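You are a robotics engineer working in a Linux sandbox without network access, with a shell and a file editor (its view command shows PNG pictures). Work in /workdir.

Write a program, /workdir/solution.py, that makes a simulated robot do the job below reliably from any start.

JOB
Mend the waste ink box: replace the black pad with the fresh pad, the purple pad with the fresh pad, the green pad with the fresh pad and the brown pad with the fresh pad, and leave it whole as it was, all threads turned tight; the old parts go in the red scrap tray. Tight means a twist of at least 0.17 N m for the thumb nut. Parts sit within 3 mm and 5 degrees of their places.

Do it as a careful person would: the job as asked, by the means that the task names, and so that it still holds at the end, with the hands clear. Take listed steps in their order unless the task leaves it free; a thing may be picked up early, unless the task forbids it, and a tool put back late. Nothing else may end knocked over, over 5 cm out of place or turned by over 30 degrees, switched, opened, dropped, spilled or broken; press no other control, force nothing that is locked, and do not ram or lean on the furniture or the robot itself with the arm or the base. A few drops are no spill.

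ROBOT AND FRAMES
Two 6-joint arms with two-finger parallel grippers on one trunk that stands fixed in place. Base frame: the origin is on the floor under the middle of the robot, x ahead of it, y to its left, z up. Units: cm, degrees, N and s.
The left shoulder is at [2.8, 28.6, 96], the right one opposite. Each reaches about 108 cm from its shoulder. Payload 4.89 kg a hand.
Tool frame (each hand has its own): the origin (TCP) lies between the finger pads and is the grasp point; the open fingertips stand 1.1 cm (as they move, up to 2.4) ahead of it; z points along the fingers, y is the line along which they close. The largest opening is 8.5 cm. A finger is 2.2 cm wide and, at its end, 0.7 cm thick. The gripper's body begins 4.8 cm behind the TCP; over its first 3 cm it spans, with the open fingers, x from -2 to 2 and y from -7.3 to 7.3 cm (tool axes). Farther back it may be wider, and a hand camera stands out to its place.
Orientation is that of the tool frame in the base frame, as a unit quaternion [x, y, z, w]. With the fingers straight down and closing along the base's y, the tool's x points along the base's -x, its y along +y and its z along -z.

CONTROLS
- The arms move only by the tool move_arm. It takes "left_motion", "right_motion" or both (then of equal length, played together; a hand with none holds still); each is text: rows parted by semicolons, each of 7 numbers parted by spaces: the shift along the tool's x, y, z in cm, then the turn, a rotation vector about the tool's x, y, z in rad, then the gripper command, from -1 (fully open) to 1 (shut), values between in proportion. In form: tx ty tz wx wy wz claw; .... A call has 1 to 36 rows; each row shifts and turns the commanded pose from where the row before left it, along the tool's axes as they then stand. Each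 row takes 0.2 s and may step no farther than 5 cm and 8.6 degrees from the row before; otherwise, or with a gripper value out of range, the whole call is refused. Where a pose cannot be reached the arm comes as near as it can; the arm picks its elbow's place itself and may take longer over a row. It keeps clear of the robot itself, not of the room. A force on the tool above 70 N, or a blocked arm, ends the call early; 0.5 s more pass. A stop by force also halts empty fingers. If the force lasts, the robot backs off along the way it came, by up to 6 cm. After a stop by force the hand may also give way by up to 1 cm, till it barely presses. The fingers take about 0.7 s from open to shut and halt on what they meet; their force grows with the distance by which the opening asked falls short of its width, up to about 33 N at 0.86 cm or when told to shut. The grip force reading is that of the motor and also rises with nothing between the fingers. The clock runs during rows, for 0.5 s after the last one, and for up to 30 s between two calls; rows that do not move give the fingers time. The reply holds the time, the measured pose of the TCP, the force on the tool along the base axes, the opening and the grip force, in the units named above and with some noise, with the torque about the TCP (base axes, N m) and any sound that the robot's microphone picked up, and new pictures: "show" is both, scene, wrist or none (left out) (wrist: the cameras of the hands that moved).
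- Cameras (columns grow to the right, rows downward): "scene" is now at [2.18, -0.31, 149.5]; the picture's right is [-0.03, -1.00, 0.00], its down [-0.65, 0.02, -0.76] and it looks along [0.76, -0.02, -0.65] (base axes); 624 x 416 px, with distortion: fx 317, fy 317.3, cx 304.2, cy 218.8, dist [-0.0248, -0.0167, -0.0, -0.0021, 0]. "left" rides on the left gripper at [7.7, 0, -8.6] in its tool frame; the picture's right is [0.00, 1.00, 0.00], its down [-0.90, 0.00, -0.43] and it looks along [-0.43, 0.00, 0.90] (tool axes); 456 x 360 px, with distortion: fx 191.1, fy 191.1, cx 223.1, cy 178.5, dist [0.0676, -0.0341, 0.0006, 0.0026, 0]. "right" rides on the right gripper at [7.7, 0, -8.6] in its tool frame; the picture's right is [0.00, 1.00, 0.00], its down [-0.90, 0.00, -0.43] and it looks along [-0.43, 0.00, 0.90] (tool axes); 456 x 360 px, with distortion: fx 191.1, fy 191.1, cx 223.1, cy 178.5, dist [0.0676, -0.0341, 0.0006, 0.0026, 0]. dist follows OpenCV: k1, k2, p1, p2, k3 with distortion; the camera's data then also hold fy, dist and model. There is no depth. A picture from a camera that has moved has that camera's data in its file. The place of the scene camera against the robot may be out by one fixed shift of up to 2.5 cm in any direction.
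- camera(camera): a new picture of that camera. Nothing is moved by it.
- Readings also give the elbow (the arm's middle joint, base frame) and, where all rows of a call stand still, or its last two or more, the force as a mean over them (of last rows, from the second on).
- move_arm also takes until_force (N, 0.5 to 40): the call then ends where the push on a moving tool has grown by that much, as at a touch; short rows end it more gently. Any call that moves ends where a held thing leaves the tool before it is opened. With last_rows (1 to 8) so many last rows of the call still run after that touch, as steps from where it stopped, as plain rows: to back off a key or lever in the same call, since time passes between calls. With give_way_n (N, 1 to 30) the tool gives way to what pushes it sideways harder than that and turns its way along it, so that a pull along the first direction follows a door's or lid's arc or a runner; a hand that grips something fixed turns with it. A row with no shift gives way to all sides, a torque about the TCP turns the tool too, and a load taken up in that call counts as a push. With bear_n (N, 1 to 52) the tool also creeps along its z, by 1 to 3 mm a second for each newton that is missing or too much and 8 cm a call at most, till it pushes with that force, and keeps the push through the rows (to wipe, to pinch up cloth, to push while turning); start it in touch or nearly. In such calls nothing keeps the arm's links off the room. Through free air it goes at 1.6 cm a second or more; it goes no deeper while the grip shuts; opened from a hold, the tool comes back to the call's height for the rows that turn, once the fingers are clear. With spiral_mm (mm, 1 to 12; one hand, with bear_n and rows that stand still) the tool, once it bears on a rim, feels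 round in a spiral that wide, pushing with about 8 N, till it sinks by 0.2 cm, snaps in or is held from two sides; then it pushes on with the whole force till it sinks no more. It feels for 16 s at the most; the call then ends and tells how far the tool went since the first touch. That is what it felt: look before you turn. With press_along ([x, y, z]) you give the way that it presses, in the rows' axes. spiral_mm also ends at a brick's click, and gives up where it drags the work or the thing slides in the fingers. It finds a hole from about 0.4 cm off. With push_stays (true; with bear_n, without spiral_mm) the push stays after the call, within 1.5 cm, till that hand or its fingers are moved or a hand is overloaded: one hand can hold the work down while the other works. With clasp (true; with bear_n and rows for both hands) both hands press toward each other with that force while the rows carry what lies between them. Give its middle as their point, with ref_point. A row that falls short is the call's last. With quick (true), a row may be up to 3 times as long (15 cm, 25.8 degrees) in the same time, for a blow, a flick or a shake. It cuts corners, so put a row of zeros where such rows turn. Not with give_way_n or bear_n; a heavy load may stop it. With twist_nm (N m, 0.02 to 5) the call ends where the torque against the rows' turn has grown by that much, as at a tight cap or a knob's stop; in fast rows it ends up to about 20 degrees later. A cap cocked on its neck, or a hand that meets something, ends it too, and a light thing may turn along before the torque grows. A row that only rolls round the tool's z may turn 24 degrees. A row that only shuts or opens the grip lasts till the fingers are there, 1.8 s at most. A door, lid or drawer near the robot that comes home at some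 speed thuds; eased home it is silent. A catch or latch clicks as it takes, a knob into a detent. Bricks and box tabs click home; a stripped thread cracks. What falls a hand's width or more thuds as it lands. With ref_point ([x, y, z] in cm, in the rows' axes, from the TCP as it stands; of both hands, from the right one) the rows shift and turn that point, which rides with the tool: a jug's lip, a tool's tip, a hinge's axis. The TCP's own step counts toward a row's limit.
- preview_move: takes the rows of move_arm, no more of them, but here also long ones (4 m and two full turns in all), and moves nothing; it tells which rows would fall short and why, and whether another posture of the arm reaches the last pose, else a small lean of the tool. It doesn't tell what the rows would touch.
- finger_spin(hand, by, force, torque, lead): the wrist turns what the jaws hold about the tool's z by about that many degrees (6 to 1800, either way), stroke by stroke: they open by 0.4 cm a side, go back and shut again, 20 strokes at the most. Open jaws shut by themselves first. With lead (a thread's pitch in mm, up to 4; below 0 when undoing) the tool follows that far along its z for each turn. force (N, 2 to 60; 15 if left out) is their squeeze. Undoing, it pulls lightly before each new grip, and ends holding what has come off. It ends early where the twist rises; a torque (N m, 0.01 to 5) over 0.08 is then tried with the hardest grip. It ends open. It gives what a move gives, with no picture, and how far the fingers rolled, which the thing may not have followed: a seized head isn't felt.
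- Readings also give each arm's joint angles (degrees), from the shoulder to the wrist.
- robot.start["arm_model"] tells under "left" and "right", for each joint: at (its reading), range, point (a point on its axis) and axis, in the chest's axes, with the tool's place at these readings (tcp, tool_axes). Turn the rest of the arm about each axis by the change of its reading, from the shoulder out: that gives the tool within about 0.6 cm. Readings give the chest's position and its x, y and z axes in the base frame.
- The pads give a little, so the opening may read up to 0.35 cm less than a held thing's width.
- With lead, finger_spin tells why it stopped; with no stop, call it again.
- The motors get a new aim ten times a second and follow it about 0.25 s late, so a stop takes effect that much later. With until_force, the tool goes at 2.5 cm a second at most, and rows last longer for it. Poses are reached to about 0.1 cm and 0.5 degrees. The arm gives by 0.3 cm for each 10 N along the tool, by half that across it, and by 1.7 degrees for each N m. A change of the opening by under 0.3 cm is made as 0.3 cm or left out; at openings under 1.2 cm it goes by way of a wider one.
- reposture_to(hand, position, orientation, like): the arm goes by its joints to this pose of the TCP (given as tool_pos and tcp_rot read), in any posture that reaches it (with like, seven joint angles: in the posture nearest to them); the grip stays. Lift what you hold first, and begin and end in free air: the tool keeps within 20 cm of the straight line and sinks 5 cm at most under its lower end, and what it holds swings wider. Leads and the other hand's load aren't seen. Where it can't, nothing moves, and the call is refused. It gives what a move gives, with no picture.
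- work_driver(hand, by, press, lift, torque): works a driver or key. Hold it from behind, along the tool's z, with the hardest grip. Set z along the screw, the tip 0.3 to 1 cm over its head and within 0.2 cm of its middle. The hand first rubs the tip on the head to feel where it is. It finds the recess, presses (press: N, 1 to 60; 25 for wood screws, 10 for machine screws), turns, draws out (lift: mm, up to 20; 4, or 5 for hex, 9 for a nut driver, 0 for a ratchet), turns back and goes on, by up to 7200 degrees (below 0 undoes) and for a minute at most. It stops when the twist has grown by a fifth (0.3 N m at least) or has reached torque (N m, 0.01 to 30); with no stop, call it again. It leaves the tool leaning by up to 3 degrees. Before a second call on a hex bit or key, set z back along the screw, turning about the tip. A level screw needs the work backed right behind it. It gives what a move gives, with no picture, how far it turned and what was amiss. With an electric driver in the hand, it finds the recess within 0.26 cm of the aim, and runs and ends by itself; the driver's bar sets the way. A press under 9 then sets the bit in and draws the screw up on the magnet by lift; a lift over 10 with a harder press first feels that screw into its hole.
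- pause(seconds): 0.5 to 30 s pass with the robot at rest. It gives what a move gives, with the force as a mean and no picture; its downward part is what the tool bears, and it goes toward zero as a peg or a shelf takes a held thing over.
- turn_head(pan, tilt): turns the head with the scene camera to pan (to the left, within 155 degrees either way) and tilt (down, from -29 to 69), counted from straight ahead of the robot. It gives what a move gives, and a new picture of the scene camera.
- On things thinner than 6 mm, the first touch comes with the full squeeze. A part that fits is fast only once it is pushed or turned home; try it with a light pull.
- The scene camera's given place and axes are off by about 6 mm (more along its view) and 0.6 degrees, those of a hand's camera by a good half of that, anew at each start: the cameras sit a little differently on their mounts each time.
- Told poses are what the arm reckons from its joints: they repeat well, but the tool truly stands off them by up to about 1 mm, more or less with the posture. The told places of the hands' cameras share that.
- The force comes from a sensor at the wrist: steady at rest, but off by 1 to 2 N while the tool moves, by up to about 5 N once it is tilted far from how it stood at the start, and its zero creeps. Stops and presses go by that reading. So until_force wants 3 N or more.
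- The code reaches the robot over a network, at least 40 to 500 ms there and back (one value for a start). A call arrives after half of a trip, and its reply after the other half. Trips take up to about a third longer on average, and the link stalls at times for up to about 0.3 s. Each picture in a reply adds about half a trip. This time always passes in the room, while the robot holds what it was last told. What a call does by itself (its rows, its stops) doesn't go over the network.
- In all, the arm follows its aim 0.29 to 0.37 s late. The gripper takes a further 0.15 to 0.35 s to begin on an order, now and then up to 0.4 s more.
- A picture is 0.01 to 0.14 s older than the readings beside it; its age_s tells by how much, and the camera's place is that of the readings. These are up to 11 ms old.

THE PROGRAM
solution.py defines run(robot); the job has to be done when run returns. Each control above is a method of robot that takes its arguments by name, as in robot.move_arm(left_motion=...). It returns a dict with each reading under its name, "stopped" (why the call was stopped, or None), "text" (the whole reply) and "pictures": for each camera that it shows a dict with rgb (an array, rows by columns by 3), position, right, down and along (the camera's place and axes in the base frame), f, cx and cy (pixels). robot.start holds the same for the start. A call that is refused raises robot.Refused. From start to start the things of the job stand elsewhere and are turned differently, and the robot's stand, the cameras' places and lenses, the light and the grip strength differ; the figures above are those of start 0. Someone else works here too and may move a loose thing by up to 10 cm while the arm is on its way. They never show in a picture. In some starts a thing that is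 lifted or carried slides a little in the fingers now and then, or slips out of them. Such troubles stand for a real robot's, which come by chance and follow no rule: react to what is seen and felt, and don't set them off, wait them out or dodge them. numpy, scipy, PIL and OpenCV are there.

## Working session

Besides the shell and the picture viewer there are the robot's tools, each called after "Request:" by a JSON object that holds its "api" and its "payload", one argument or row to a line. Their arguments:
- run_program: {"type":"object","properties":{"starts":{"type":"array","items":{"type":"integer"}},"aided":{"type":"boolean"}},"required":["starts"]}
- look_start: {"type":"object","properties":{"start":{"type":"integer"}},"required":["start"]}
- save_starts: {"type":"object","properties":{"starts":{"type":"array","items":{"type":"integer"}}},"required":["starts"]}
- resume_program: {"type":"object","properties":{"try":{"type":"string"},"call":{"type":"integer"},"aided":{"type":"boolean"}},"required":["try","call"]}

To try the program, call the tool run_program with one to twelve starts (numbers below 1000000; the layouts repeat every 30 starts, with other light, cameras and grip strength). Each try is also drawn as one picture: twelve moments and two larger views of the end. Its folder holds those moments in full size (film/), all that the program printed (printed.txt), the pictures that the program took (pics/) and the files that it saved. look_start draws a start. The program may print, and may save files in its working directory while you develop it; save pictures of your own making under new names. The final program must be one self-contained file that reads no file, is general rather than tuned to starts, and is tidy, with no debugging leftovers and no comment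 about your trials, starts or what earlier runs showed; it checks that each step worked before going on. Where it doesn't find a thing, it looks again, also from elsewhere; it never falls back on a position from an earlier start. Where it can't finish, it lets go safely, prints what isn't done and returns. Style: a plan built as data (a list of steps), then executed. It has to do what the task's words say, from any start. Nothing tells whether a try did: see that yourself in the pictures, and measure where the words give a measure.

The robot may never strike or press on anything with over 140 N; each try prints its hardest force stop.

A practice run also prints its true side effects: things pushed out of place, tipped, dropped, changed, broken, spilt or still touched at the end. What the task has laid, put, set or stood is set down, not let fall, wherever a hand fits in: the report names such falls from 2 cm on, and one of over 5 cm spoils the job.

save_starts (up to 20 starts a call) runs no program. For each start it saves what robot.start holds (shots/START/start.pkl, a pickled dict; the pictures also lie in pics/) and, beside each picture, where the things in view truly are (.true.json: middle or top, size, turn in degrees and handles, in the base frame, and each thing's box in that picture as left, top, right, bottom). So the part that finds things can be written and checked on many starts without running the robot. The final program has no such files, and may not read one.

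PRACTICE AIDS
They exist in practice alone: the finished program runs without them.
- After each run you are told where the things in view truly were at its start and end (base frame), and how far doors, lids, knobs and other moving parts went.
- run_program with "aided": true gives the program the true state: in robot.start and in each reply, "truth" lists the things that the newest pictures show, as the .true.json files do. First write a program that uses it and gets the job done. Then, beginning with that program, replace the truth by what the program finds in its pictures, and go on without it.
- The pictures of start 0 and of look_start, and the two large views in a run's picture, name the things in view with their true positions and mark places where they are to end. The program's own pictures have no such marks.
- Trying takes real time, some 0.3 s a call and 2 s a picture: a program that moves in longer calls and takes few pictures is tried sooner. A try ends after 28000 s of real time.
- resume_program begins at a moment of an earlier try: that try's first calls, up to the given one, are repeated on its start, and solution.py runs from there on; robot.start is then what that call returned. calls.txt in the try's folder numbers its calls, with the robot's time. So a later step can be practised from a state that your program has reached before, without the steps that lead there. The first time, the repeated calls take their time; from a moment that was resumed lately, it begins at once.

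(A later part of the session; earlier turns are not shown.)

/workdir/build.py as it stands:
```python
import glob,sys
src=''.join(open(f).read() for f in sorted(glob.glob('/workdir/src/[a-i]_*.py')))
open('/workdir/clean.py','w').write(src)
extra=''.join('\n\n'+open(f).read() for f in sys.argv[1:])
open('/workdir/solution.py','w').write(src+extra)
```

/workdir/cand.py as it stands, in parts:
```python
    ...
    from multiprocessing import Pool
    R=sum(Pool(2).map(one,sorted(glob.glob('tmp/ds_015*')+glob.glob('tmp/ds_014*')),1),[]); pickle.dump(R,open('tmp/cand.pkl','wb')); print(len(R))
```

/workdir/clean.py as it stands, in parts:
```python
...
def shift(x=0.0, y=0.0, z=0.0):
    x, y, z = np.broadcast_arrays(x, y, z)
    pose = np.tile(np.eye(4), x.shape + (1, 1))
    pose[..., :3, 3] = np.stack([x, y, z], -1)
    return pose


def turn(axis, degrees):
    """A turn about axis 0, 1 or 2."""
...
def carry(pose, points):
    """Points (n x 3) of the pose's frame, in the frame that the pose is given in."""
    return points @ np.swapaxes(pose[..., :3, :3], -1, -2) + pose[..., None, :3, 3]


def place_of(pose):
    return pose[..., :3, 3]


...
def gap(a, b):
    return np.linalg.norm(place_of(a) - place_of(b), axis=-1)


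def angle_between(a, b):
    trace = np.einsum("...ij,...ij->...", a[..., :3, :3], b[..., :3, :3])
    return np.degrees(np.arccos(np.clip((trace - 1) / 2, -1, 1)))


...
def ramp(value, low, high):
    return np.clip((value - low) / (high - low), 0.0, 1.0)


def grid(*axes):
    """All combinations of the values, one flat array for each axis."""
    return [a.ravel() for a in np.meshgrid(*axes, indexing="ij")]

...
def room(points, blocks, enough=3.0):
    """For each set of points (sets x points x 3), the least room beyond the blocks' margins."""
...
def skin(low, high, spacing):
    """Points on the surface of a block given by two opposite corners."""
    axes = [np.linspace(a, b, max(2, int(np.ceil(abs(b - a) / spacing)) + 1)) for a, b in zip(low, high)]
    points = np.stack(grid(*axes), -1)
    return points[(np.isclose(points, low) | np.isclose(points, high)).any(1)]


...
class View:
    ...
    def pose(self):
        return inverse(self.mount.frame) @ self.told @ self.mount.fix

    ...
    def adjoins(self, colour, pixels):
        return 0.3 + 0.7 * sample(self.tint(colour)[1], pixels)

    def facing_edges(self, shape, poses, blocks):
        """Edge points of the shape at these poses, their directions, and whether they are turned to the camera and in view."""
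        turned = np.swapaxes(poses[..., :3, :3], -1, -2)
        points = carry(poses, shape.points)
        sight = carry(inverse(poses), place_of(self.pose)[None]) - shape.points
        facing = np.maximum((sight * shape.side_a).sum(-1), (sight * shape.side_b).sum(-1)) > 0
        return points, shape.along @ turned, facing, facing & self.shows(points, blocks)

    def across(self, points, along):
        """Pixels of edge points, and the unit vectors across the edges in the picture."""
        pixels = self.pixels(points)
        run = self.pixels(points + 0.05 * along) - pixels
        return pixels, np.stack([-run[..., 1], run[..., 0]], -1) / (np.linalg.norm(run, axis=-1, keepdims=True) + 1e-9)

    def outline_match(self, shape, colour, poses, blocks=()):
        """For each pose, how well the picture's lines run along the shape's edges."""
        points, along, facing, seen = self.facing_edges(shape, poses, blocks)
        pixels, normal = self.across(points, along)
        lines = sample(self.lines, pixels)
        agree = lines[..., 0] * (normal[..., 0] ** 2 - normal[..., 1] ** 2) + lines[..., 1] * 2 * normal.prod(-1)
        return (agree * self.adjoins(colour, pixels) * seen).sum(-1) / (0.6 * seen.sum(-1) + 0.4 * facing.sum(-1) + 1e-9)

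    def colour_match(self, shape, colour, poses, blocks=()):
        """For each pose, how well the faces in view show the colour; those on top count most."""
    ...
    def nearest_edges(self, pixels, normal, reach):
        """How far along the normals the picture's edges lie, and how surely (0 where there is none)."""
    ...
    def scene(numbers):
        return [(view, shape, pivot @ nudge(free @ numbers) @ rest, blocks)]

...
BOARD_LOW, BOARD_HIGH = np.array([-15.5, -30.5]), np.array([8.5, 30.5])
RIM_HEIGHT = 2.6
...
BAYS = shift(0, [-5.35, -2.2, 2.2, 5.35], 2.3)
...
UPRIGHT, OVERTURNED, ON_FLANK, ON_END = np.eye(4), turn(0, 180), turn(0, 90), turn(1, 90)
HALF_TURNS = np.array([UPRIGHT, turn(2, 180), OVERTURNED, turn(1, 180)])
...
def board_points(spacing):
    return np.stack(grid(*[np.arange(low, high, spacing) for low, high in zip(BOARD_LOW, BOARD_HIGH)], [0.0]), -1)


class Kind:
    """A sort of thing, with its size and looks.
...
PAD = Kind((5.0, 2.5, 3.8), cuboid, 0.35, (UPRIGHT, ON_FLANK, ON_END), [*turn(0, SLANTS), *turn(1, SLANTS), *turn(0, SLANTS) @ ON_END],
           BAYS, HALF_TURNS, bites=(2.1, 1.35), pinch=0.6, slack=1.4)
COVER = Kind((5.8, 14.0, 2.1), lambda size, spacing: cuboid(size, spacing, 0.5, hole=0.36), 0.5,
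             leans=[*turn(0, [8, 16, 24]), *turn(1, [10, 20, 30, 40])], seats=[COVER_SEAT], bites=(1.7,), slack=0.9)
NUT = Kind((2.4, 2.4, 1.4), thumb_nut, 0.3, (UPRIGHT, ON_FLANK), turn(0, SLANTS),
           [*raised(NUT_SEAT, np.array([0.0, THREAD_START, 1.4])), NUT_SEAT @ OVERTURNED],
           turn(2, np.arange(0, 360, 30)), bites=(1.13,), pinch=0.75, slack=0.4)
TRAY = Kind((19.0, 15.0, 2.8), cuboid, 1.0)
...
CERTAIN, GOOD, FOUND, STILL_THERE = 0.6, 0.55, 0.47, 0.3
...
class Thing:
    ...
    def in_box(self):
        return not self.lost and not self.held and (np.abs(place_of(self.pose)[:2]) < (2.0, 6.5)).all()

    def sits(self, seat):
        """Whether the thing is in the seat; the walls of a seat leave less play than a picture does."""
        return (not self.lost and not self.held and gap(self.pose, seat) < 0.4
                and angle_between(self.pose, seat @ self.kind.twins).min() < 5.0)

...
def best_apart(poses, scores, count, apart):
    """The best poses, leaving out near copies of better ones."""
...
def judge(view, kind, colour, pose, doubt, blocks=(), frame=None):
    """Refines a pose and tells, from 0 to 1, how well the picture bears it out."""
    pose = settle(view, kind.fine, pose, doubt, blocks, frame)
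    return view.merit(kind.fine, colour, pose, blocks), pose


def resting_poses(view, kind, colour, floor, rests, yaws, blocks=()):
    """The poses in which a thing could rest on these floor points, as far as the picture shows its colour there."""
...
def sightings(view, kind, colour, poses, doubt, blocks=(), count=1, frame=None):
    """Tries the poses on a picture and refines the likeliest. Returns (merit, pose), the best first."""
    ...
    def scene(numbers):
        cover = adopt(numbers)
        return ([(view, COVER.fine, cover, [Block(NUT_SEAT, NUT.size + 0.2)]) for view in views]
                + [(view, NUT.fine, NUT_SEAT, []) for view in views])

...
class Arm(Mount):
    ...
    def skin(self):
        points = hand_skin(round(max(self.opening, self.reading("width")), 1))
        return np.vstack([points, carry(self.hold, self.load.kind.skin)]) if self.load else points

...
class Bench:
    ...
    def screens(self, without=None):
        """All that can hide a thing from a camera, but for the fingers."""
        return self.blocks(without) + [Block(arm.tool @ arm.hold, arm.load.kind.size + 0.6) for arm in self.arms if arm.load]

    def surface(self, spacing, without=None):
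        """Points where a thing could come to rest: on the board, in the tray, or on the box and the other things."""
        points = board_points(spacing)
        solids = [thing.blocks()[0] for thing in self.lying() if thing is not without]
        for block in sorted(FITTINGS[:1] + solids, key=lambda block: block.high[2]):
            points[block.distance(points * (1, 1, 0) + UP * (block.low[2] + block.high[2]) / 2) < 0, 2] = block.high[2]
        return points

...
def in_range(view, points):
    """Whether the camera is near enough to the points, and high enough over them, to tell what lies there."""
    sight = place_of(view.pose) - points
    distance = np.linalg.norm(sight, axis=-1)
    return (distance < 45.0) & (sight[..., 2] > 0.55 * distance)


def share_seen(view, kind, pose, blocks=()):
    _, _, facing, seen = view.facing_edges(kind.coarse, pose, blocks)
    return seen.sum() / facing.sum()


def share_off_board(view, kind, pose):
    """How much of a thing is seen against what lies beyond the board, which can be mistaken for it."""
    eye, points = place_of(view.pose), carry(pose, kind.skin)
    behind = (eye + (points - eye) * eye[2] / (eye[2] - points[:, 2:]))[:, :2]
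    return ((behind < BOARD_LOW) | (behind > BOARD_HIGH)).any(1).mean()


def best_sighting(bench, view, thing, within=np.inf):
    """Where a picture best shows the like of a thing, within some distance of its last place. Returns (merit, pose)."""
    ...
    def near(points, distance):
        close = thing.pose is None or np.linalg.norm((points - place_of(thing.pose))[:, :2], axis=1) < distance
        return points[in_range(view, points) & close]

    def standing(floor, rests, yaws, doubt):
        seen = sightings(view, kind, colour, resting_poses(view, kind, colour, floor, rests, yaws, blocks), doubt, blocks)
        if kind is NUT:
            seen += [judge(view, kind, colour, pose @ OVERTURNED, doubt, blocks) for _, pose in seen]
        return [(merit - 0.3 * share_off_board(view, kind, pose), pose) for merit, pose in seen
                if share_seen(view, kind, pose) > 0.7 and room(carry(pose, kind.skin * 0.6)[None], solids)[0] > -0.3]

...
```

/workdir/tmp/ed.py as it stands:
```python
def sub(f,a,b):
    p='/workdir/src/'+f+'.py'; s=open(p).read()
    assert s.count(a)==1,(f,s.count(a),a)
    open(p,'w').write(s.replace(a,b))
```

```bash
cd /workdir; cat tmp/ed.py; ls; sed -n 1,80p ev.py; cat evs.py; cat mock.py | head -150
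```

```text
def sub(f,a,b):
    p='/workdir/src/'+f+'.py'; s=open(p).read()
    assert s.count(a)==1,(f,s.count(a),a)
    open(p,'w').write(s.replace(a,b))
build.py
cand.py
cand2.py
clean.py
devlib.py
ds.py
ds2.py
ev.py
ev2.py
ev3.py
ev4.py
ev5.py
ev6.py
ev7.py
ev8.py
ev9.py
evp.py
evs.py
exp.py
fixes.pkl
gr.py
gr2.py
head.py
holds.py
lay.py
mock.py
mock2.py
mont.py
pics
rp.py
runs
shots
solution.py
spy.py
src
src_010
src_014
src_015
st.py
start0
stress.py
t1.py
t2.py
t3.py
t4.py
t5.py
tmp
tr.py
vt.py
import sys,pickle,glob,numpy as np
from clean import *
KIND={'blue':COVER,'yellow':NUT,'red':TRAY}
def scene(e):
    mt=Mount(); mt.frame,mt.fix=e['frame'],e['fix']
    v=View(e['pic'],mt,e['tool'],e['width']); v.balance(board_points(1.5))
    B=Bench([]); things=[]; load=None
    for c,p,yaw,tilt,size in e['truth']:
        t=Thing(c,KIND.get(c,PAD),c,inverse(mt.frame)@shift(*p)@turn(2,yaw+90),lost=False); t.tilt=tilt; things.append(t)
    if e['load']:
        P=e['tool']@e['hold']; c=[t for t in things if t.colour==e['load']]
        load=min(c,key=lambda t:gap(t.pose,P)); load.held=True
    B.things=lambda: things
    extra=[Block(P,load.kind.size+0.6)] if load else []
    return v,B,things,load,extra
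def in_range(view, points):
    sight = place_of(view.pose) - points
    distance = np.linalg.norm(sight, axis=-1)
    return (distance < 45.0) & (sight[..., 2] > 0.55 * distance)
def search(v,B,t,extra):
    floor=B.surface(0.5 if t.kind is TRAY else 0.3); floor=floor[in_range(v,floor)]; bl=B.blocks()+extra
    s=sightings(v,t.kind,t.colour,resting_poses(v,t.kind,t.colour,floor,t.kind.rests,np.arange(0,180,9.),bl),(0.5,0.5,0.1,0,0,6),bl)
    s=sorted([(m-0.15*(p[2,3]-t.kind.height(p)/2>1.0),p) for m,p in s],key=lambda x:-x[0])
    if t.kind is TRAY: return s if t.lost else []
    return [x for x in s if room(carry(x[1],t.kind.skin*0.6)[None],[b for o in B.lying() for b in o.blocks()]+extra+FITTINGS[:1])[0]>-0.3]
def one(e):
    v,B,things,load,extra=scene(e); out=[]; done=set()
    for t in things:
        if t.held or t.tilt>3: continue
        bl=B.blocks(t)+extra
        _,_,f,s=v.facing_edges(t.kind.coarse,t.pose,bl); share=s.sum()/f.sum()
        if not in_range(v,place_of(t.pose)) or share<0.2: continue
        me,p=judge(v,t.kind,t.colour,t.pose,(0.3,0.3,0.05,0,0,4*(t.kind is not NUT)),bl)
        r=dict(run=e['run'],n=e['n'],c=t.colour,box=t.in_box(),share=share,merit=me,err=gap(p,t.pose),hue=v.colour_match(t.kind.fine,t.colour,t.pose,bl),spill=0)
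        if not t.in_box() and t.colour not in done and e['n']%2 and (e['run'][-2:]!='t2' or e['n']<112):
            done.add(t.colour)
            fs=search(v,B,t,extra) if t.colour in('white','black') else []; r['false']=fs[0][0] if fs else 0; r['fpose']=fs[0][1] if fs else None
            t.lost=True; s=search(v,B,t,extra); t.lost=False
            r['found']=(s[0][0],gap(s[0][1],t.pose)) if s else (0,99)
        out.append(r)
    return out
if __name__=='__main__':
    from multiprocessing import Pool
    D=[e for f in sorted(glob.glob('tmp/ds_%s*.pkl'%sys.argv[1])) for e in pickle.load(open(f,'rb'))]
    R=sum(Pool(2).map(one,D,1),[]); pickle.dump(R,open('tmp/ev.pkl','wb'))
# events straight from the logs: odd stops, sounds, and things that moved or tipped away from the hands
import rp,sys,glob,numpy as np
def events(run):
    log=rp.read(run); prev={}; out=[]
    for i,(nm,k,r) in enumerate(log):
        st=r.get('stopped') or ''
        if st and not any(w in k for w in('until_force','bear_n','twist_nm')) or 'left the' in st or 'held thing' in st: out.append('%d STOP %s'%(i,st[:170]))
        for a,v in r.items():
            if 'sound' in a or 'heard' in a or 'reach' in a: out.append('%d %s %s'%(i,a,str(v)[:100]))
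    return out
for run in sys.argv[1:]:
    for d in sorted(glob.glob('runs/%s*'%run)):
        e=events(d[5:])
        if e: print(d[5:],*e,sep='\n  ')
# kinematic dry run of the planner: no physics, no pictures
import sys,time
from clean import *
import clean
from lay import *
class Fake:
    class Refused(Exception): pass
    def __init__(s,st):
        s.start=dict(st); s.rows=0; s.calls=0
        s.T={}
        for h in ('left','right'):
            T=shift(*st[h+'_tool_pos']); T[:3,:3]=Rotation.from_quat(st[h+'_tcp_rot']).as_matrix(); s.T[h]=T
    def move_arm(s,left_motion=None,right_motion=None,**kw):
        h='left' if left_motion else 'right'; rows=[list(map(float,r.split())) for r in (left_motion or right_motion).split(';')]
        assert len(rows)<=36
        for r in rows:
            assert np.linalg.norm(r[:3])<=5 and (np.linalg.norm(r[3:6])<=np.radians(8.6) or (not any(r[:5]) and abs(r[5])<=np.radians(24))),r
            s.T[h]=s.T[h]@nudge(r[:6])
        s.rows+=len(rows); s.calls+=1
        return {h+'_tool_pos':place_of(s.T[h]).copy(),h+'_tcp_rot':Rotation.from_matrix(s.T[h][:3,:3]).as_quat(),h+'_width':(1-rows[-1][6])*4.25+0.4,'stopped':'twist' if 'twist_nm' in kw else None}
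Arm.look=lambda s: s.send(np.zeros((1,6))) and None
clean.review=lambda *a: False
clean.regauge=lambda *a: False
class Dry(Job):
    def feel_nut(s,arm,doubt): Job.go(s,arm,tool_pose((0,0,10))); return 0.6
    def tighten(s,arm): s.grip_nut(arm,0,s.stroke_middle(arm)+60,1.5); arm.swing(-120); arm.grip(3.8); s.rise(arm); return .3
    def lower(s,arm,end,slow=0,beyond=0): return Job.lower(s,arm,end,slow,0)
    def nut_is_fast(s,arm): arm.glide(raised(arm.tool,1.2)); return False
    def put(s,move):
        Job.put(s,move)
        end=move.place@inverse(move.hold)
        s.log.append('%s%s%s(%.0f,%.0f)%.0f'%(move.arm.side[0].upper(),'*' if 'preparations' in move.goal.__qualname__ else ':',move.thing.colour[:3],*place_of(move.place)[:2],np.degrees(np.arccos(-end[2,2]))))
def dry(n,rng=None,verbose=False):
    b,pads=layout(n); rb=Fake(start(n)); j=Dry(rb); j.log=[]
    for a in j.arms: j.park(a); a.frame=shift(b[0],b[1],74.6)
    j.arms.sort(key=lambda arm: -arm.posture(tool_pose((0, 0, 10)))[0]); j.located=True
    for a in j.arms:
        j.look_at((-2.0, 0.0, 0.0), 21.5, arms=[a]); [j.look_at((0.0, 0.0, RIM_HEIGHT), 9.0, yaw, [a]) for yaw in (-80.0, 0.0, 80.0)]; j.gauged.append(a)
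    for along,yaw in LOOKOUTS: j.look_at((-2.0, along, 0.0), 21.5, yaw)
    rb.rows=rb.calls=0
    B=j.bench
    B.tray.pose,B.tray.lost=shift(-3.5,-21,1.4),False
    for t,(x,y,w) in zip(B.fresh,pads): t.pose,t.lost=shift(x-b[0],y-b[1],1.9)@turn(2,w+90),False
    order=[3,2,1,0]
    if rng is not None:
        order=rng.permutation(4)
        for t in rng.choice(B.fresh,2):
            for _ in range(100):
                rest=PAD.rests[rng.choice([0,0,1,2])]
                p=shift(*(place_of(t.pose)[:2]+rng.uniform(-8,8,2)),PAD.height(rest)/2)@turn(2,rng.uniform(0,360))@rest
                if (place_of(p)[:2]>BOARD_LOW+1).all() and (place_of(p)[:2]<BOARD_HIGH-1).all() and room(carry(p,PAD.skin)[None],B.blocks(t)[1:])[0]>0.5: t.pose=p; break
    def tell(s):
        for c,i in zip(OLD_COLOURS,order): B.bays[c]=BAYS[i]; B.old[c]=Thing(c+' pad',PAD,c,BAYS[i],lost=False,stuck=True)
    t0=time.time()
    for step in PLAN[4:]:
        act=tell if step.action is Job.tell_pads_apart else step.action
        try: act(j,*step.about)
        except Trouble as e: j.log.append('FAIL %s: %s'%(step.aim,e)); break
        if not step.check(j,*step.about) and 'screw' not in step.aim: j.log.append('CHECK '+step.aim); break
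    print(n,np.round(b[:2]).astype(int),'%.0fs cpu %.0fs sim'%(time.time()-t0,rb.rows*.2+rb.calls*.8),' '.join(j.log),flush=True)
    return j
if __name__=='__main__':
    for n in eval(sys.argv[1]): dry(n,np.random.default_rng(int(sys.argv[2])*100+n) if len(sys.argv)>2 else None)
```

```bash
cd /workdir; cp -r src src_016pre; cat tmp/ed.py - > tmp/e41.py <<'E'
sub('c_vision','''        """How well the picture bears a pose out, from 0 to 1: edges in all directions, with the colour beside and between them."""
        points, along, facing, seen = self.facing_edges(shape, pose, blocks)
        if seen.sum() < 8:
            return 0.0
        pixels, normal = self.across(points[seen], along[seen])
        offset, sure = self.nearest_edges(pixels, normal, 1.5)
        met = sure * np.exp(-(offset / 1.1) ** 2) * self.adjoins(colour, pixels)
        worst = np.linalg.eigvals(np.linalg.solve(normal.T @ normal + np.eye(2), normal.T @ (met[:, None] * normal))).real.min()
        hue = self.colour_match(shape, colour, pose, blocks)
        return (met.mean() + worst) / 2 * (0.4 + 0.6 * ramp(hue, 0.05, 0.5)) * (0.5 + 0.5 * ramp(seen.sum() / facing.sum(), 0.15, 0.6))
''','''        """How well the picture bears a pose out, from 0 to 1: edges in all directions, above all on top, and the colour by them."""
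        points, along, facing, seen = self.facing_edges(shape, pose, blocks)
        if seen.sum() < 8:
            return 0.0
        weights = 0.3 + 0.7 * np.maximum(shape.side_a @ pose[2, :3], shape.side_b @ pose[2, :3]).clip(0)
        pixels, normal = self.across(points[seen], along[seen])
        offset, sure = self.nearest_edges(pixels, normal, 1.5)
        met = sure * np.exp(-(offset / 1.1) ** 2) * self.adjoins(colour, pixels)
        weighted = normal.T * weights[seen]
        worst = np.linalg.eigvals(np.linalg.solve(weighted @ normal + np.eye(2), (weighted * met) @ normal)).real.min()
        hue, share = self.colour_match(shape, colour, pose, blocks), weights[seen].sum() / weights[facing].sum()
        return ((np.average(met, weights=weights[seen]) + worst) / 2
                * (0.4 + 0.6 * ramp(hue, 0.1, 0.7)) * (0.5 + 0.5 * ramp(share, 0.15, 0.6)))
''')
sub('d_things','''def sightings(view, kind, colour, poses, doubt, blocks=(), count=1, frame=None):
    """Tries the poses on a picture and refines the likeliest. Returns (merit, pose), the best first."""
    if not len(poses):
        return []
    batches = np.array_split(poses, len(poses) // 4000 + 1)
    rough = np.concatenate([view.outline_match(kind.coarse, colour, batch) for batch in batches])
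    poses = poses[np.argsort(-rough)[:800 * count]]
    scores = view.outline_match(kind.coarse, colour, poses, blocks) + 0.4 * view.colour_match(kind.coarse, colour, poses, blocks)
    found = [judge(view, kind, colour, pose, doubt, blocks, frame) for pose in best_apart(poses, scores, 2 + 4 * count, 0.8)]
    return sorted(found, key=lambda sighting: -sighting[0])
''','''def sightings(view, kind, colour, poses, doubt, blocks=(), frame=None, handicap=lambda poses: 0.0):
    """Tries the poses on a picture and refines the likeliest. Returns (merit, pose), the best first."""
    if not len(poses):
        return []
    batches = np.array_split(poses, len(poses) // 4000 + 1)
    rough = np.concatenate([view.outline_match(kind.coarse, colour, batch) - handicap(batch) for batch in batches])
    poses = poses[np.argsort(-rough)[:1500]]
    scores = (view.outline_match(kind.coarse, colour, poses, blocks)
              + 0.4 * view.colour_match(kind.coarse, colour, poses, blocks) - handicap(poses))
    found = [judge(view, kind, colour, pose, doubt, blocks, frame) for pose in best_apart(poses, scores, 6 + len(batches) // 2, 0.8)]
    return sorted(found, key=lambda sighting: -sighting[0])
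''')
sub('d_things','''        self.skin = skin(-self.size / 2, self.size / 2, 0.85)
''','''        self.skin, self.corners = (skin(-self.size / 2, self.size / 2, step) for step in (0.85, 99))
''')
sub('e_calib','''    corners, guess = skin(-COVER.size / 2, COVER.size / 2, 99), mount.frame
''','''    corners, guess = COVER.corners, mount.frame
''')
sub('d_things','''TRAY = Kind((19.0, 15.0, 2.8), cuboid, 1.0)

''','''TRAY = Kind((19.0, 15.0, 2.8), cuboid, 1.0)


def wedged_in(bay):
    """Poses of a pad that has fallen into a bay on end or aslant."""
    along, height, slant = grid(np.arange(-2.1, 2.2, 0.3), np.arange(0.3, 2.5, 0.3), np.arange(10.0, 171.0, 10.0))
    poses = bay @ shift(along, 0, height) @ turn(1, slant)
    x, _, z = np.moveaxis(carry(poses, PAD.skin), -1, 0)
    fit = ((np.abs(x) < 2.8) | (z > RIM_HEIGHT - 0.2)).all(1) & (z.min(1) > 0.2) & (z.min(1) < RIM_HEIGHT)
    return poses[fit]

''')
sub('d_things','''    stuck: bool = False                  # an old pad that no hand has lifted from its bay

    def lose(self):
        self.lost = self.sought = not self.stuck
''','''    stuck: bool = False                  # an old pad that no hand has lifted from its bay
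    phantoms: tuple = ()                 # poses in which it was seen in doubt and then missed

    def lose(self):
        if 0.0 < self.merit < CERTAIN:
            self.phantoms += (self.pose,)
        self.lost = self.sought = not self.stuck
''')
sub('d_things','''    merit: float = 0.0                   # of the sighting, while it is sought
''','''    merit: float = 0.0                   # of its last sighting
''')
sub('g_watch','''def share_off_board(view, kind, pose):
    """How much of a thing is seen against what lies beyond the board, which can be mistaken for it."""
    eye, points = place_of(view.pose), carry(pose, kind.skin)
    behind = (eye + (points - eye) * eye[2] / (eye[2] - points[:, 2:]))[:, :2]
    return ((behind < BOARD_LOW) | (behind > BOARD_HIGH)).any(1).mean()
''','''def handicap(view, thing, poses):
    """How much better a picture has to match in poses that are unlikely or easily mistaken:
    against what lies beyond the board, on top of something, or where the thing has been missed before."""
    eye, points = place_of(view.pose), carry(poses, thing.kind.corners * 0.8)
    behind = (eye + (points - eye) * eye[2] / (eye[2] - points[..., 2:]))[..., :2]
    off_board = ((behind < BOARD_LOW) | (behind > BOARD_HIGH)).any(-1).mean(-1)
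    perched = poses[..., 2, 3] - thing.kind.height(poses) / 2 > 1.0
    return 0.3 * off_board + 0.15 * perched + 0.1 * sum(gap(poses, phantom) < 1.0 for phantom in thing.phantoms)
''')
sub('g_watch','''    def standing(floor, rests, yaws, doubt):
        seen = sightings(view, kind, colour, resting_poses(view, kind, colour, floor, rests, yaws, blocks), doubt, blocks)
        if kind is NUT:
            seen += [judge(view, kind, colour, pose @ OVERTURNED, doubt, blocks) for _, pose in seen]
        return [(merit - 0.3 * share_off_board(view, kind, pose), pose) for merit, pose in seen
                if share_seen(view, kind, pose) > 0.7 and room(carry(pose, kind.skin * 0.6)[None], solids)[0] > -0.3]

    # Lying on top of something, or propped against it, is less likely and needs a better match.
    flat = standing(near(bench.surface(0.3, thing), within), kind.rests, np.arange(0, 180, min(9.0, 60 / kind.size.max())), RESTING)
    found = [(0.0, None)] + [(merit - 0.15 * (pose[2, 3] - kind.height(pose) / 2 > 1.0), pose) for merit, pose in flat]
    found += [judge(view, kind, colour, seat, IN_PLACE, blocks) for seat in kind.seats
              if thing.pose is not None and len(near(place_of(seat)[None], within)) and not any(other.sits(seat) for other in others)]
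    if thing.lost and thing.pose is not None and max(merit for merit, _ in found) < GOOD:
        floor = near(np.unique(np.vstack([board_points(0.5), bench.surface(0.5, thing)]), axis=0), 7.0)
        found += [(merit - 0.08, pose) for merit, pose in standing(floor, kind.leans, np.arange(0, 360, 15.0), LEANING)]
    return max(found, key=lambda sighting: sighting[0])
''','''    def tried(poses, doubt, solids, penalty=0.0):
        seen = sightings(view, kind, colour, poses, doubt, blocks, handicap=lambda poses: handicap(view, thing, poses))
        if kind is NUT:
            seen += [judge(view, kind, colour, pose @ OVERTURNED, doubt, blocks) for _, pose in seen]
        return [(merit - handicap(view, thing, pose) - penalty, pose) for merit, pose in seen
                if share_seen(view, kind, pose) > 0.7 and room(carry(pose, kind.skin * 0.6)[None], solids)[0] > -0.3]

    yaws = np.arange(0, 180, min(9.0, 60 / kind.size.max()))
    flat = resting_poses(view, kind, colour, near(bench.surface(0.3, thing), within), kind.rests, yaws, blocks)
    found = [(0.0, None)] + tried(flat, RESTING, solids)
    if thing.pose is not None:
        seats = [seat for seat in kind.seats if len(near(place_of(seat)[None], within)) and not any(other.sits(seat) for other in others)]
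        found += [judge(view, kind, colour, seat, IN_PLACE, blocks) for seat in seats]
        if (thing.lost or thing.sought) and max(merit for merit, _ in found) < CERTAIN:
            floor = near(np.unique(np.vstack([board_points(0.5), bench.surface(0.5, thing)]), axis=0), 7.0)
            found += tried(resting_poses(view, kind, colour, floor, kind.leans, np.arange(0, 360, 15.0), blocks), LEANING, solids, 0.08)
            for bay in seats if kind is PAD else ():
                found += tried(wedged_in(bay), WEDGED, solids[1:], 0.05)
    return max(found, key=lambda sighting: sighting[0])
''')
sub('g_watch','''IN_PLACE, RESTING, LEANING = (0.3, 0.3, 0.05, 0, 0, 4), (0.5, 0.5, 0.1, 0, 0, 6), (0.5, 0.5, 0.4, 7, 7, 7)
''','''# How far a pose may be off before it is refined: along x, y and z, then about them.
IN_PLACE, RESTING = (0.3, 0.3, 0.05, 0, 0, 4), (0.5, 0.5, 0.1, 0, 0, 6)
LEANING, WEDGED = (0.5, 0.5, 0.4, 7, 7, 7), (0.3, 0.15, 0.3, 2, 6, 2)
''')
E
python3 tmp/e41.py && python3 build.py spy.py && python3 -c "
from clean import *
w=wedged_in(BAYS[0]); print(len(w))"; cat ds2.py; cat stress.py; cat spy.py; ls tmp/ds_* | head -60
```

```text
795
# pictures of a run with the truth, with the calibration taken from a replay of the run's beginning
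import rp,sys,pickle,numpy as np
from st import upto
NAMES={'fresh pad':'white','box cover':'blue','thumb nut':'yellow','scrap tray':'red',**{c+' pad':c for c in('black','purple','green','brown')}}
def go(run):
    def hook(m,rb,job):
        def stop(s): raise rp.End()
        m.Job.find_all=stop
        m.PLAN[3]=m.PLAN[3]._replace(action=stop)
    m,j,rb=upto(run,200,hook=hook); log=rp.read(run); out=[]
    for n in range(rb.n+1,len(log)):
        r=log[n][2]
        for side,p in r.get('pictures',{}).items():
            arm=[a for a in j.arms if a.side==side][0]; arm.readings.update(r)
            out.append(dict(run=run,n=n,pic=p,frame=arm.frame,fix=arm.fix,tool=arm.tool,width=arm.reading('width'),load=None,loaded=arm.reading('grasp_force')>2,hold=None,
                truth=[(NAMES[t['name']],t['centre'],t['yaw'],t['tilt'],t['size']) for t in r['truth'] if t['name'] in NAMES]))
    pickle.dump(out[:90],open(f'/workdir/tmp/ds_{run}.pkl','wb')); print(run,len(out),np.round(j.arms[0].frame[:3,3],2),np.round(j.arms[1].frame[:3,3],2))
from multiprocessing import Pool
if __name__=='__main__': Pool(2).map(go,sys.argv[1:],1)
# practice only: lets loads fall on the way, and turns the nut over, to try the recovery
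import zlib
CHANCE, FLIP = 0.3, 0.4
_init, _take, _send, _off = Job.__init__, Arm.take, Arm.send, Job.take_nut_off
S = {}
def init(self, robot):
    _init(self, robot)
    S['rng'] = np.random.default_rng(zlib.crc32(np.array(robot.start['pictures']['scene']['position']).tobytes()))
    S['flip'], S['fuse'], S['calm'] = S['rng'].random() < FLIP, None, False
def take(self, thing, hold):
    _take(self, thing, hold)
    S['fuse'] = int(S['rng'].integers(3, 30)) if not S['calm'] and S['rng'].random() < CHANCE else None
def send(self, steps, **how):
    if self.load and S['fuse'] is not None and not how and len(steps) > 1:
        if S['fuse'] < len(steps):
            k, S['fuse'] = max(S['fuse'], 1), None
            _send(self, steps[:k])
            claw = 1 - 2 * min(self.reading('width') + 0.9, 8.5) / WIDEST
            print('[drop %s %s @%d]' % (self.load.colour, np.round(place_of(self.tool @ self.hold)).astype(int).tolist(), self.robot.n), end=' ')
            self.robot.move_arm(**{f'{self.side}_motion': ';'.join(['0 0 0 0 0 0 %.4f' % claw] * 3)})
            return _send(self, np.zeros((1, 6)))
        S['fuse'] -= len(steps)
    return _send(self, steps, **how)
def off(self):
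    _off(self)
    if S['flip']:
        S['flip'], S['calm'] = False, True
        nut = self.bench.nut
        try:
            for rests in (SIDEWAYS, [OVERTURNED]):
                self.bring([nut], lambda it: self.bench.stopover(it, rests, it.pose))
            self.bring([nut], self.bench.aside)
            print('[flipped @%d]' % self.robot.n, end=' ')
            nut.pose = nut.pose @ OVERTURNED
        finally:
            S['calm'] = False
Job.__init__, Arm.take, Arm.send = init, take, send
Job.take_nut_off = off
PLAN[4] = PLAN[4]._replace(action=off)
import pickle, time, traceback
class Spy:
    def __init__(s, robot):
        s.robot, s.start, s.Refused, s.n = robot, robot.start, robot.Refused, 0
        s.f = open('log.pkl', 'wb'); pickle.dump(('start', {}, robot.start), s.f); s.t = 0
    def __getattr__(s, name):
        def call(**kw):
            r = getattr(s.robot, name)(**kw); s.n += 1; s.t = r.get('t', s.t)
            pickle.dump((name, kw, r), s.f); s.f.flush()
            return r
        return call
_run, _carry = run, Job.carry_out
def _carry_out(self, step):
    ok = _carry(self, step)
    if not ok or 'scrap' not in step.aim: print('%s@%d/%.0f' % (step.aim.split()[0] if ok else 'FAILED ' + step.aim, self.robot.n, self.robot.t), end=' ')
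    return ok
Job.carry_out = _carry_out
def run(robot):
    try: _run(Spy(robot))
    except Exception: print(traceback.format_exc()[-1200:])
tmp/ds_010_start0.pkl
tmp/ds_010_start16.pkl
tmp/ds_010_start2.pkl
tmp/ds_010_start7.pkl
tmp/ds_013_start10.pkl
tmp/ds_013_start11.pkl
tmp/ds_013_start12.pkl
tmp/ds_013_start13.pkl
tmp/ds_013_start14.pkl
tmp/ds_013_start15.pkl
tmp/ds_013_start17.pkl
tmp/ds_013_start2.pkl
tmp/ds_013_start4.pkl
tmp/ds_013_start5.pkl
tmp/ds_013_start6.pkl
tmp/ds_013_start9.pkl
tmp/ds_014_start10.pkl
tmp/ds_014_start13.pkl
tmp/ds_014_start14.pkl
tmp/ds_014_start15.pkl
tmp/ds_014_start17.pkl
tmp/ds_014_start18.pkl
tmp/ds_014_start19.pkl
tmp/ds_014_start2.pkl
tmp/ds_014_start20.pkl
tmp/ds_014_start4.pkl
tmp/ds_014_start6.pkl
tmp/ds_014_start9.pkl
tmp/ds_015_start19.pkl
tmp/ds_015_start21.pkl
tmp/ds_015_start22.pkl
tmp/ds_015_start23.pkl
tmp/ds_015_start24.pkl
tmp/ds_015_start25.pkl
tmp/ds_015_start26.pkl
tmp/ds_015_start27.pkl
tmp/ds_015_start28.pkl
tmp/ds_015_start29.pkl
```

```bash
cd /workdir; export OMP_NUM_THREADS=1 OPENBLAS_NUM_THREADS=1; cat > ev10.py <<'E'
# best_sighting on saved pictures: lost things, and phantoms
import pickle,numpy as np,glob,sys,time
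from clean import *
from ev import scene
def one(f):
    out=[]; D=pickle.load(open(f,'rb')); rng=np.random.default_rng(len(f))
    for e in D[:2]+D[2::4]:
        if e['loaded']: continue
        v,B,things,load,extra=scene(e)
        odd=[t for t in things if 3<t.tilt<177]
        for t in odd:
            if t.kind is PAD and abs(t.tilt-90)<5: t.kind=Kind((5,5,t.pose[2,3]*2),cuboid,1)
        ok=[t for t in things if t not in odd and t.kind is not TRAY and not t.in_box() and in_range(v,place_of(t.pose)) and share_seen(v,t.kind,t.pose)>0.8 and share_seen(v,t.kind,t.pose,B.screens(t))>0.4]
        for t in rng.permutation(ok)[:2]:
            P=t.pose; here=judge(v,t.kind,t.colour,P,IN_PLACE,B.screens(t))[0]; t.pose,t.lost=None,True; t0=time.time()
            m,p=best_sighting(B,v,t); t.pose,t.lost=P,False
            good=p is not None and gap(p,P)<0.6 and angle_between(p,P@np.concatenate([t.kind.twins,HALF_TURNS[:2]])).min()<(200 if t.kind is NUT else 12)
            out.append(dict(run=e['run'],n=e['n'],c=t.colour,true=P,m=m,p=p,good=good,here=here,dt=time.time()-t0,share=share_seen(v,t.kind,P,B.screens(t))))
        c=rng.choice(['white','black'])
        if not odd:
            t=Thing(c,PAD,c,shift(0,rng.uniform(-8,8),6)); t0=time.time(); m,p=best_sighting(B,v,t)
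            out.append(dict(run=e['run'],n=e['n'],c=c,true=None,m=m,p=p,good=False,dt=time.time()-t0))
    return out
def report(R):
    for g in ('white','black','old','yellow','blue'):
        X=[x for x in R if (x['c'] if x['c'] in('white','yellow','blue','black') else 'old')==g]
        T=[x['m']*x['good'] for x in X if x['true'] is not None]; F=sorted([x['m'] for x in X if not x['good']])[::-1]
        H=[x['here'] for x in X if x['true'] is not None]
        print('%-6s n %d true p2/10/25/50 %s in place p0/2/10 %s false n %d top %s dt %.1f'%(g,len(T),np.percentile(T,[2,10,25,50]).round(2),np.percentile(H,[0,2,10]).round(2),len(F),np.round(F[:10],2),np.mean([x['dt'] for x in X])))
if __name__=='__main__':
    from multiprocessing import Pool
    R=sum(Pool(2).map(one,sorted(glob.glob('tmp/ds_015*')+glob.glob('tmp/ds_014*')),1),[]); pickle.dump(R,open('tmp/ev10.pkl','wb')); report(R)
E
python3 - <<'E'
import pickle,numpy as np,glob,time
from clean import *
from ev import scene
for r in ('22','25','29'):
    D=pickle.load(open(f'tmp/ds_015_start{r}.pkl','rb')); c=0
    for e in D:
        v,B,things,load,extra=scene(e)
        odd=[t for t in things if t.kind is PAD and 5<t.tilt<175 and t.in_box() and t.pose[2,3]<4]
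        if odd and not e['loaded'] and c<7:
            t=odd[0]; P=t.pose; t.lost=True; c+=1; t0=time.time()
            if not in_range(v,place_of(P)): print('far'); continue
            m,p=best_sighting(B,v,t)
            print(r,e['n'],t.colour,place_of(P).round(2),round(t.tilt),'->',round(m,2),None if p is None else (place_of(p).round(2),p[2,:3].round(2)),'%.1fs'%(time.time()-t0))
E
```

```text
22 284 white [ 0.65 -5.45  2.96] 90 -> 0.84 (array([ 0.9 , -5.37,  2.72]), array([-1.  , -0.01,  0.03])) 12.2s
22 286 white [ 0.65 -5.45  2.96] 90 -> 0.72 (array([ 0.62, -5.31,  3.02]), array([-1.  ,  0.01, -0.  ])) 12.6s
22 288 white [ 0.65 -5.45  2.96] 90 -> 0.81 (array([ 0.8 , -5.31,  2.86]), array([-1., -0.,  0.])) 10.9s
22 290 white [ 0.65 -5.45  2.96] 90 -> 0.76 (array([ 0.6 , -5.35,  2.91]), array([-1.  , -0.01,  0.  ])) 9.5s
22 292 white [ 0.65 -5.45  2.96] 90 -> 0.85 (array([ 0.7 , -5.38,  2.91]), array([-1.  ,  0.03, -0.01])) 11.2s
22 294 white [ 0.65 -5.45  2.96] 90 -> 0.39 (array([-0.81,  5.77,  5.51]), array([0., 1., 0.])) 9.4s
22 296 white [ 0.65 -5.45  2.96] 90 -> 0.87 (array([ 0.79, -5.22,  2.9 ]), array([-1.  ,  0.02,  0.01])) 10.1s
25 162 purple [0.8  2.24 2.99] 90 -> 0.74 (array([0.58, 2.3 , 2.94]), array([-1.  , -0.01,  0.  ])) 4.2s
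25 164 purple [0.8  2.24 2.99] 90 -> 0.7 (array([0.58, 2.2 , 2.89]), array([-1.  , -0.03, -0.02])) 3.7s
25 166 purple [0.8  2.24 2.99] 90 -> 0.63 (array([0.63, 2.24, 2.86]), array([-1.  , -0.03,  0.  ])) 3.6s
25 168 purple [0.8  2.24 2.99] 90 -> 0.64 (array([0.62, 2.2 , 2.79]), array([-1.  , -0.02, -0.02])) 3.4s
25 170 purple [0.8  2.24 2.99] 90 -> 0.73 (array([0.59, 2.24, 2.83]), array([-1.  , -0.02, -0.02])) 4.1s
25 172 purple [0.8  2.24 2.99] 90 -> 0.61 (array([0.64, 2.22, 2.9 ]), array([-1.  , -0.02,  0.01])) 3.5s
25 174 purple [0.8  2.24 2.99] 90 -> 0.76 (array([0.66, 2.26, 2.78]), array([-1.  , -0.02, -0.  ])) 4.1s
29 131 black [0.67 5.32 2.96] 90 -> 0.67 (array([0.7 , 5.39, 2.7 ]), array([-1.  ,  0.03,  0.02])) 9.0s
29 133 black [0.67 5.32 2.96] 90 -> 0.61 (array([0.38, 5.4 , 3.06]), array([-1.  , -0.01, -0.04])) 8.7s
29 135 black [0.67 5.32 2.96] 90 -> 0.72 (array([0.71, 5.38, 2.79]), array([-1.  , -0.02, -0.  ])) 6.3s
29 137 black [0.67 5.32 2.96] 90 -> 0.65 (array([0.53, 5.29, 2.84]), array([-1.  ,  0.01, -0.02])) 8.4s
29 139 black [0.67 5.32 2.96] 90 -> 0.65 (array([0.62, 5.86, 2.31]), array([0., 0., 1.])) 4.5s
29 141 black [0.67 5.32 2.96] 90 -> 0.43 (array([0.68, 5.41, 2.89]), array([-1.  ,  0.05,  0.01])) 6.5s
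29 148 black [0.67 5.32 2.96] 90 -> 0.6 (array([0.19, 5.32, 3.78]), array([-0.49,  0.01,  0.87])) 8.3s
```

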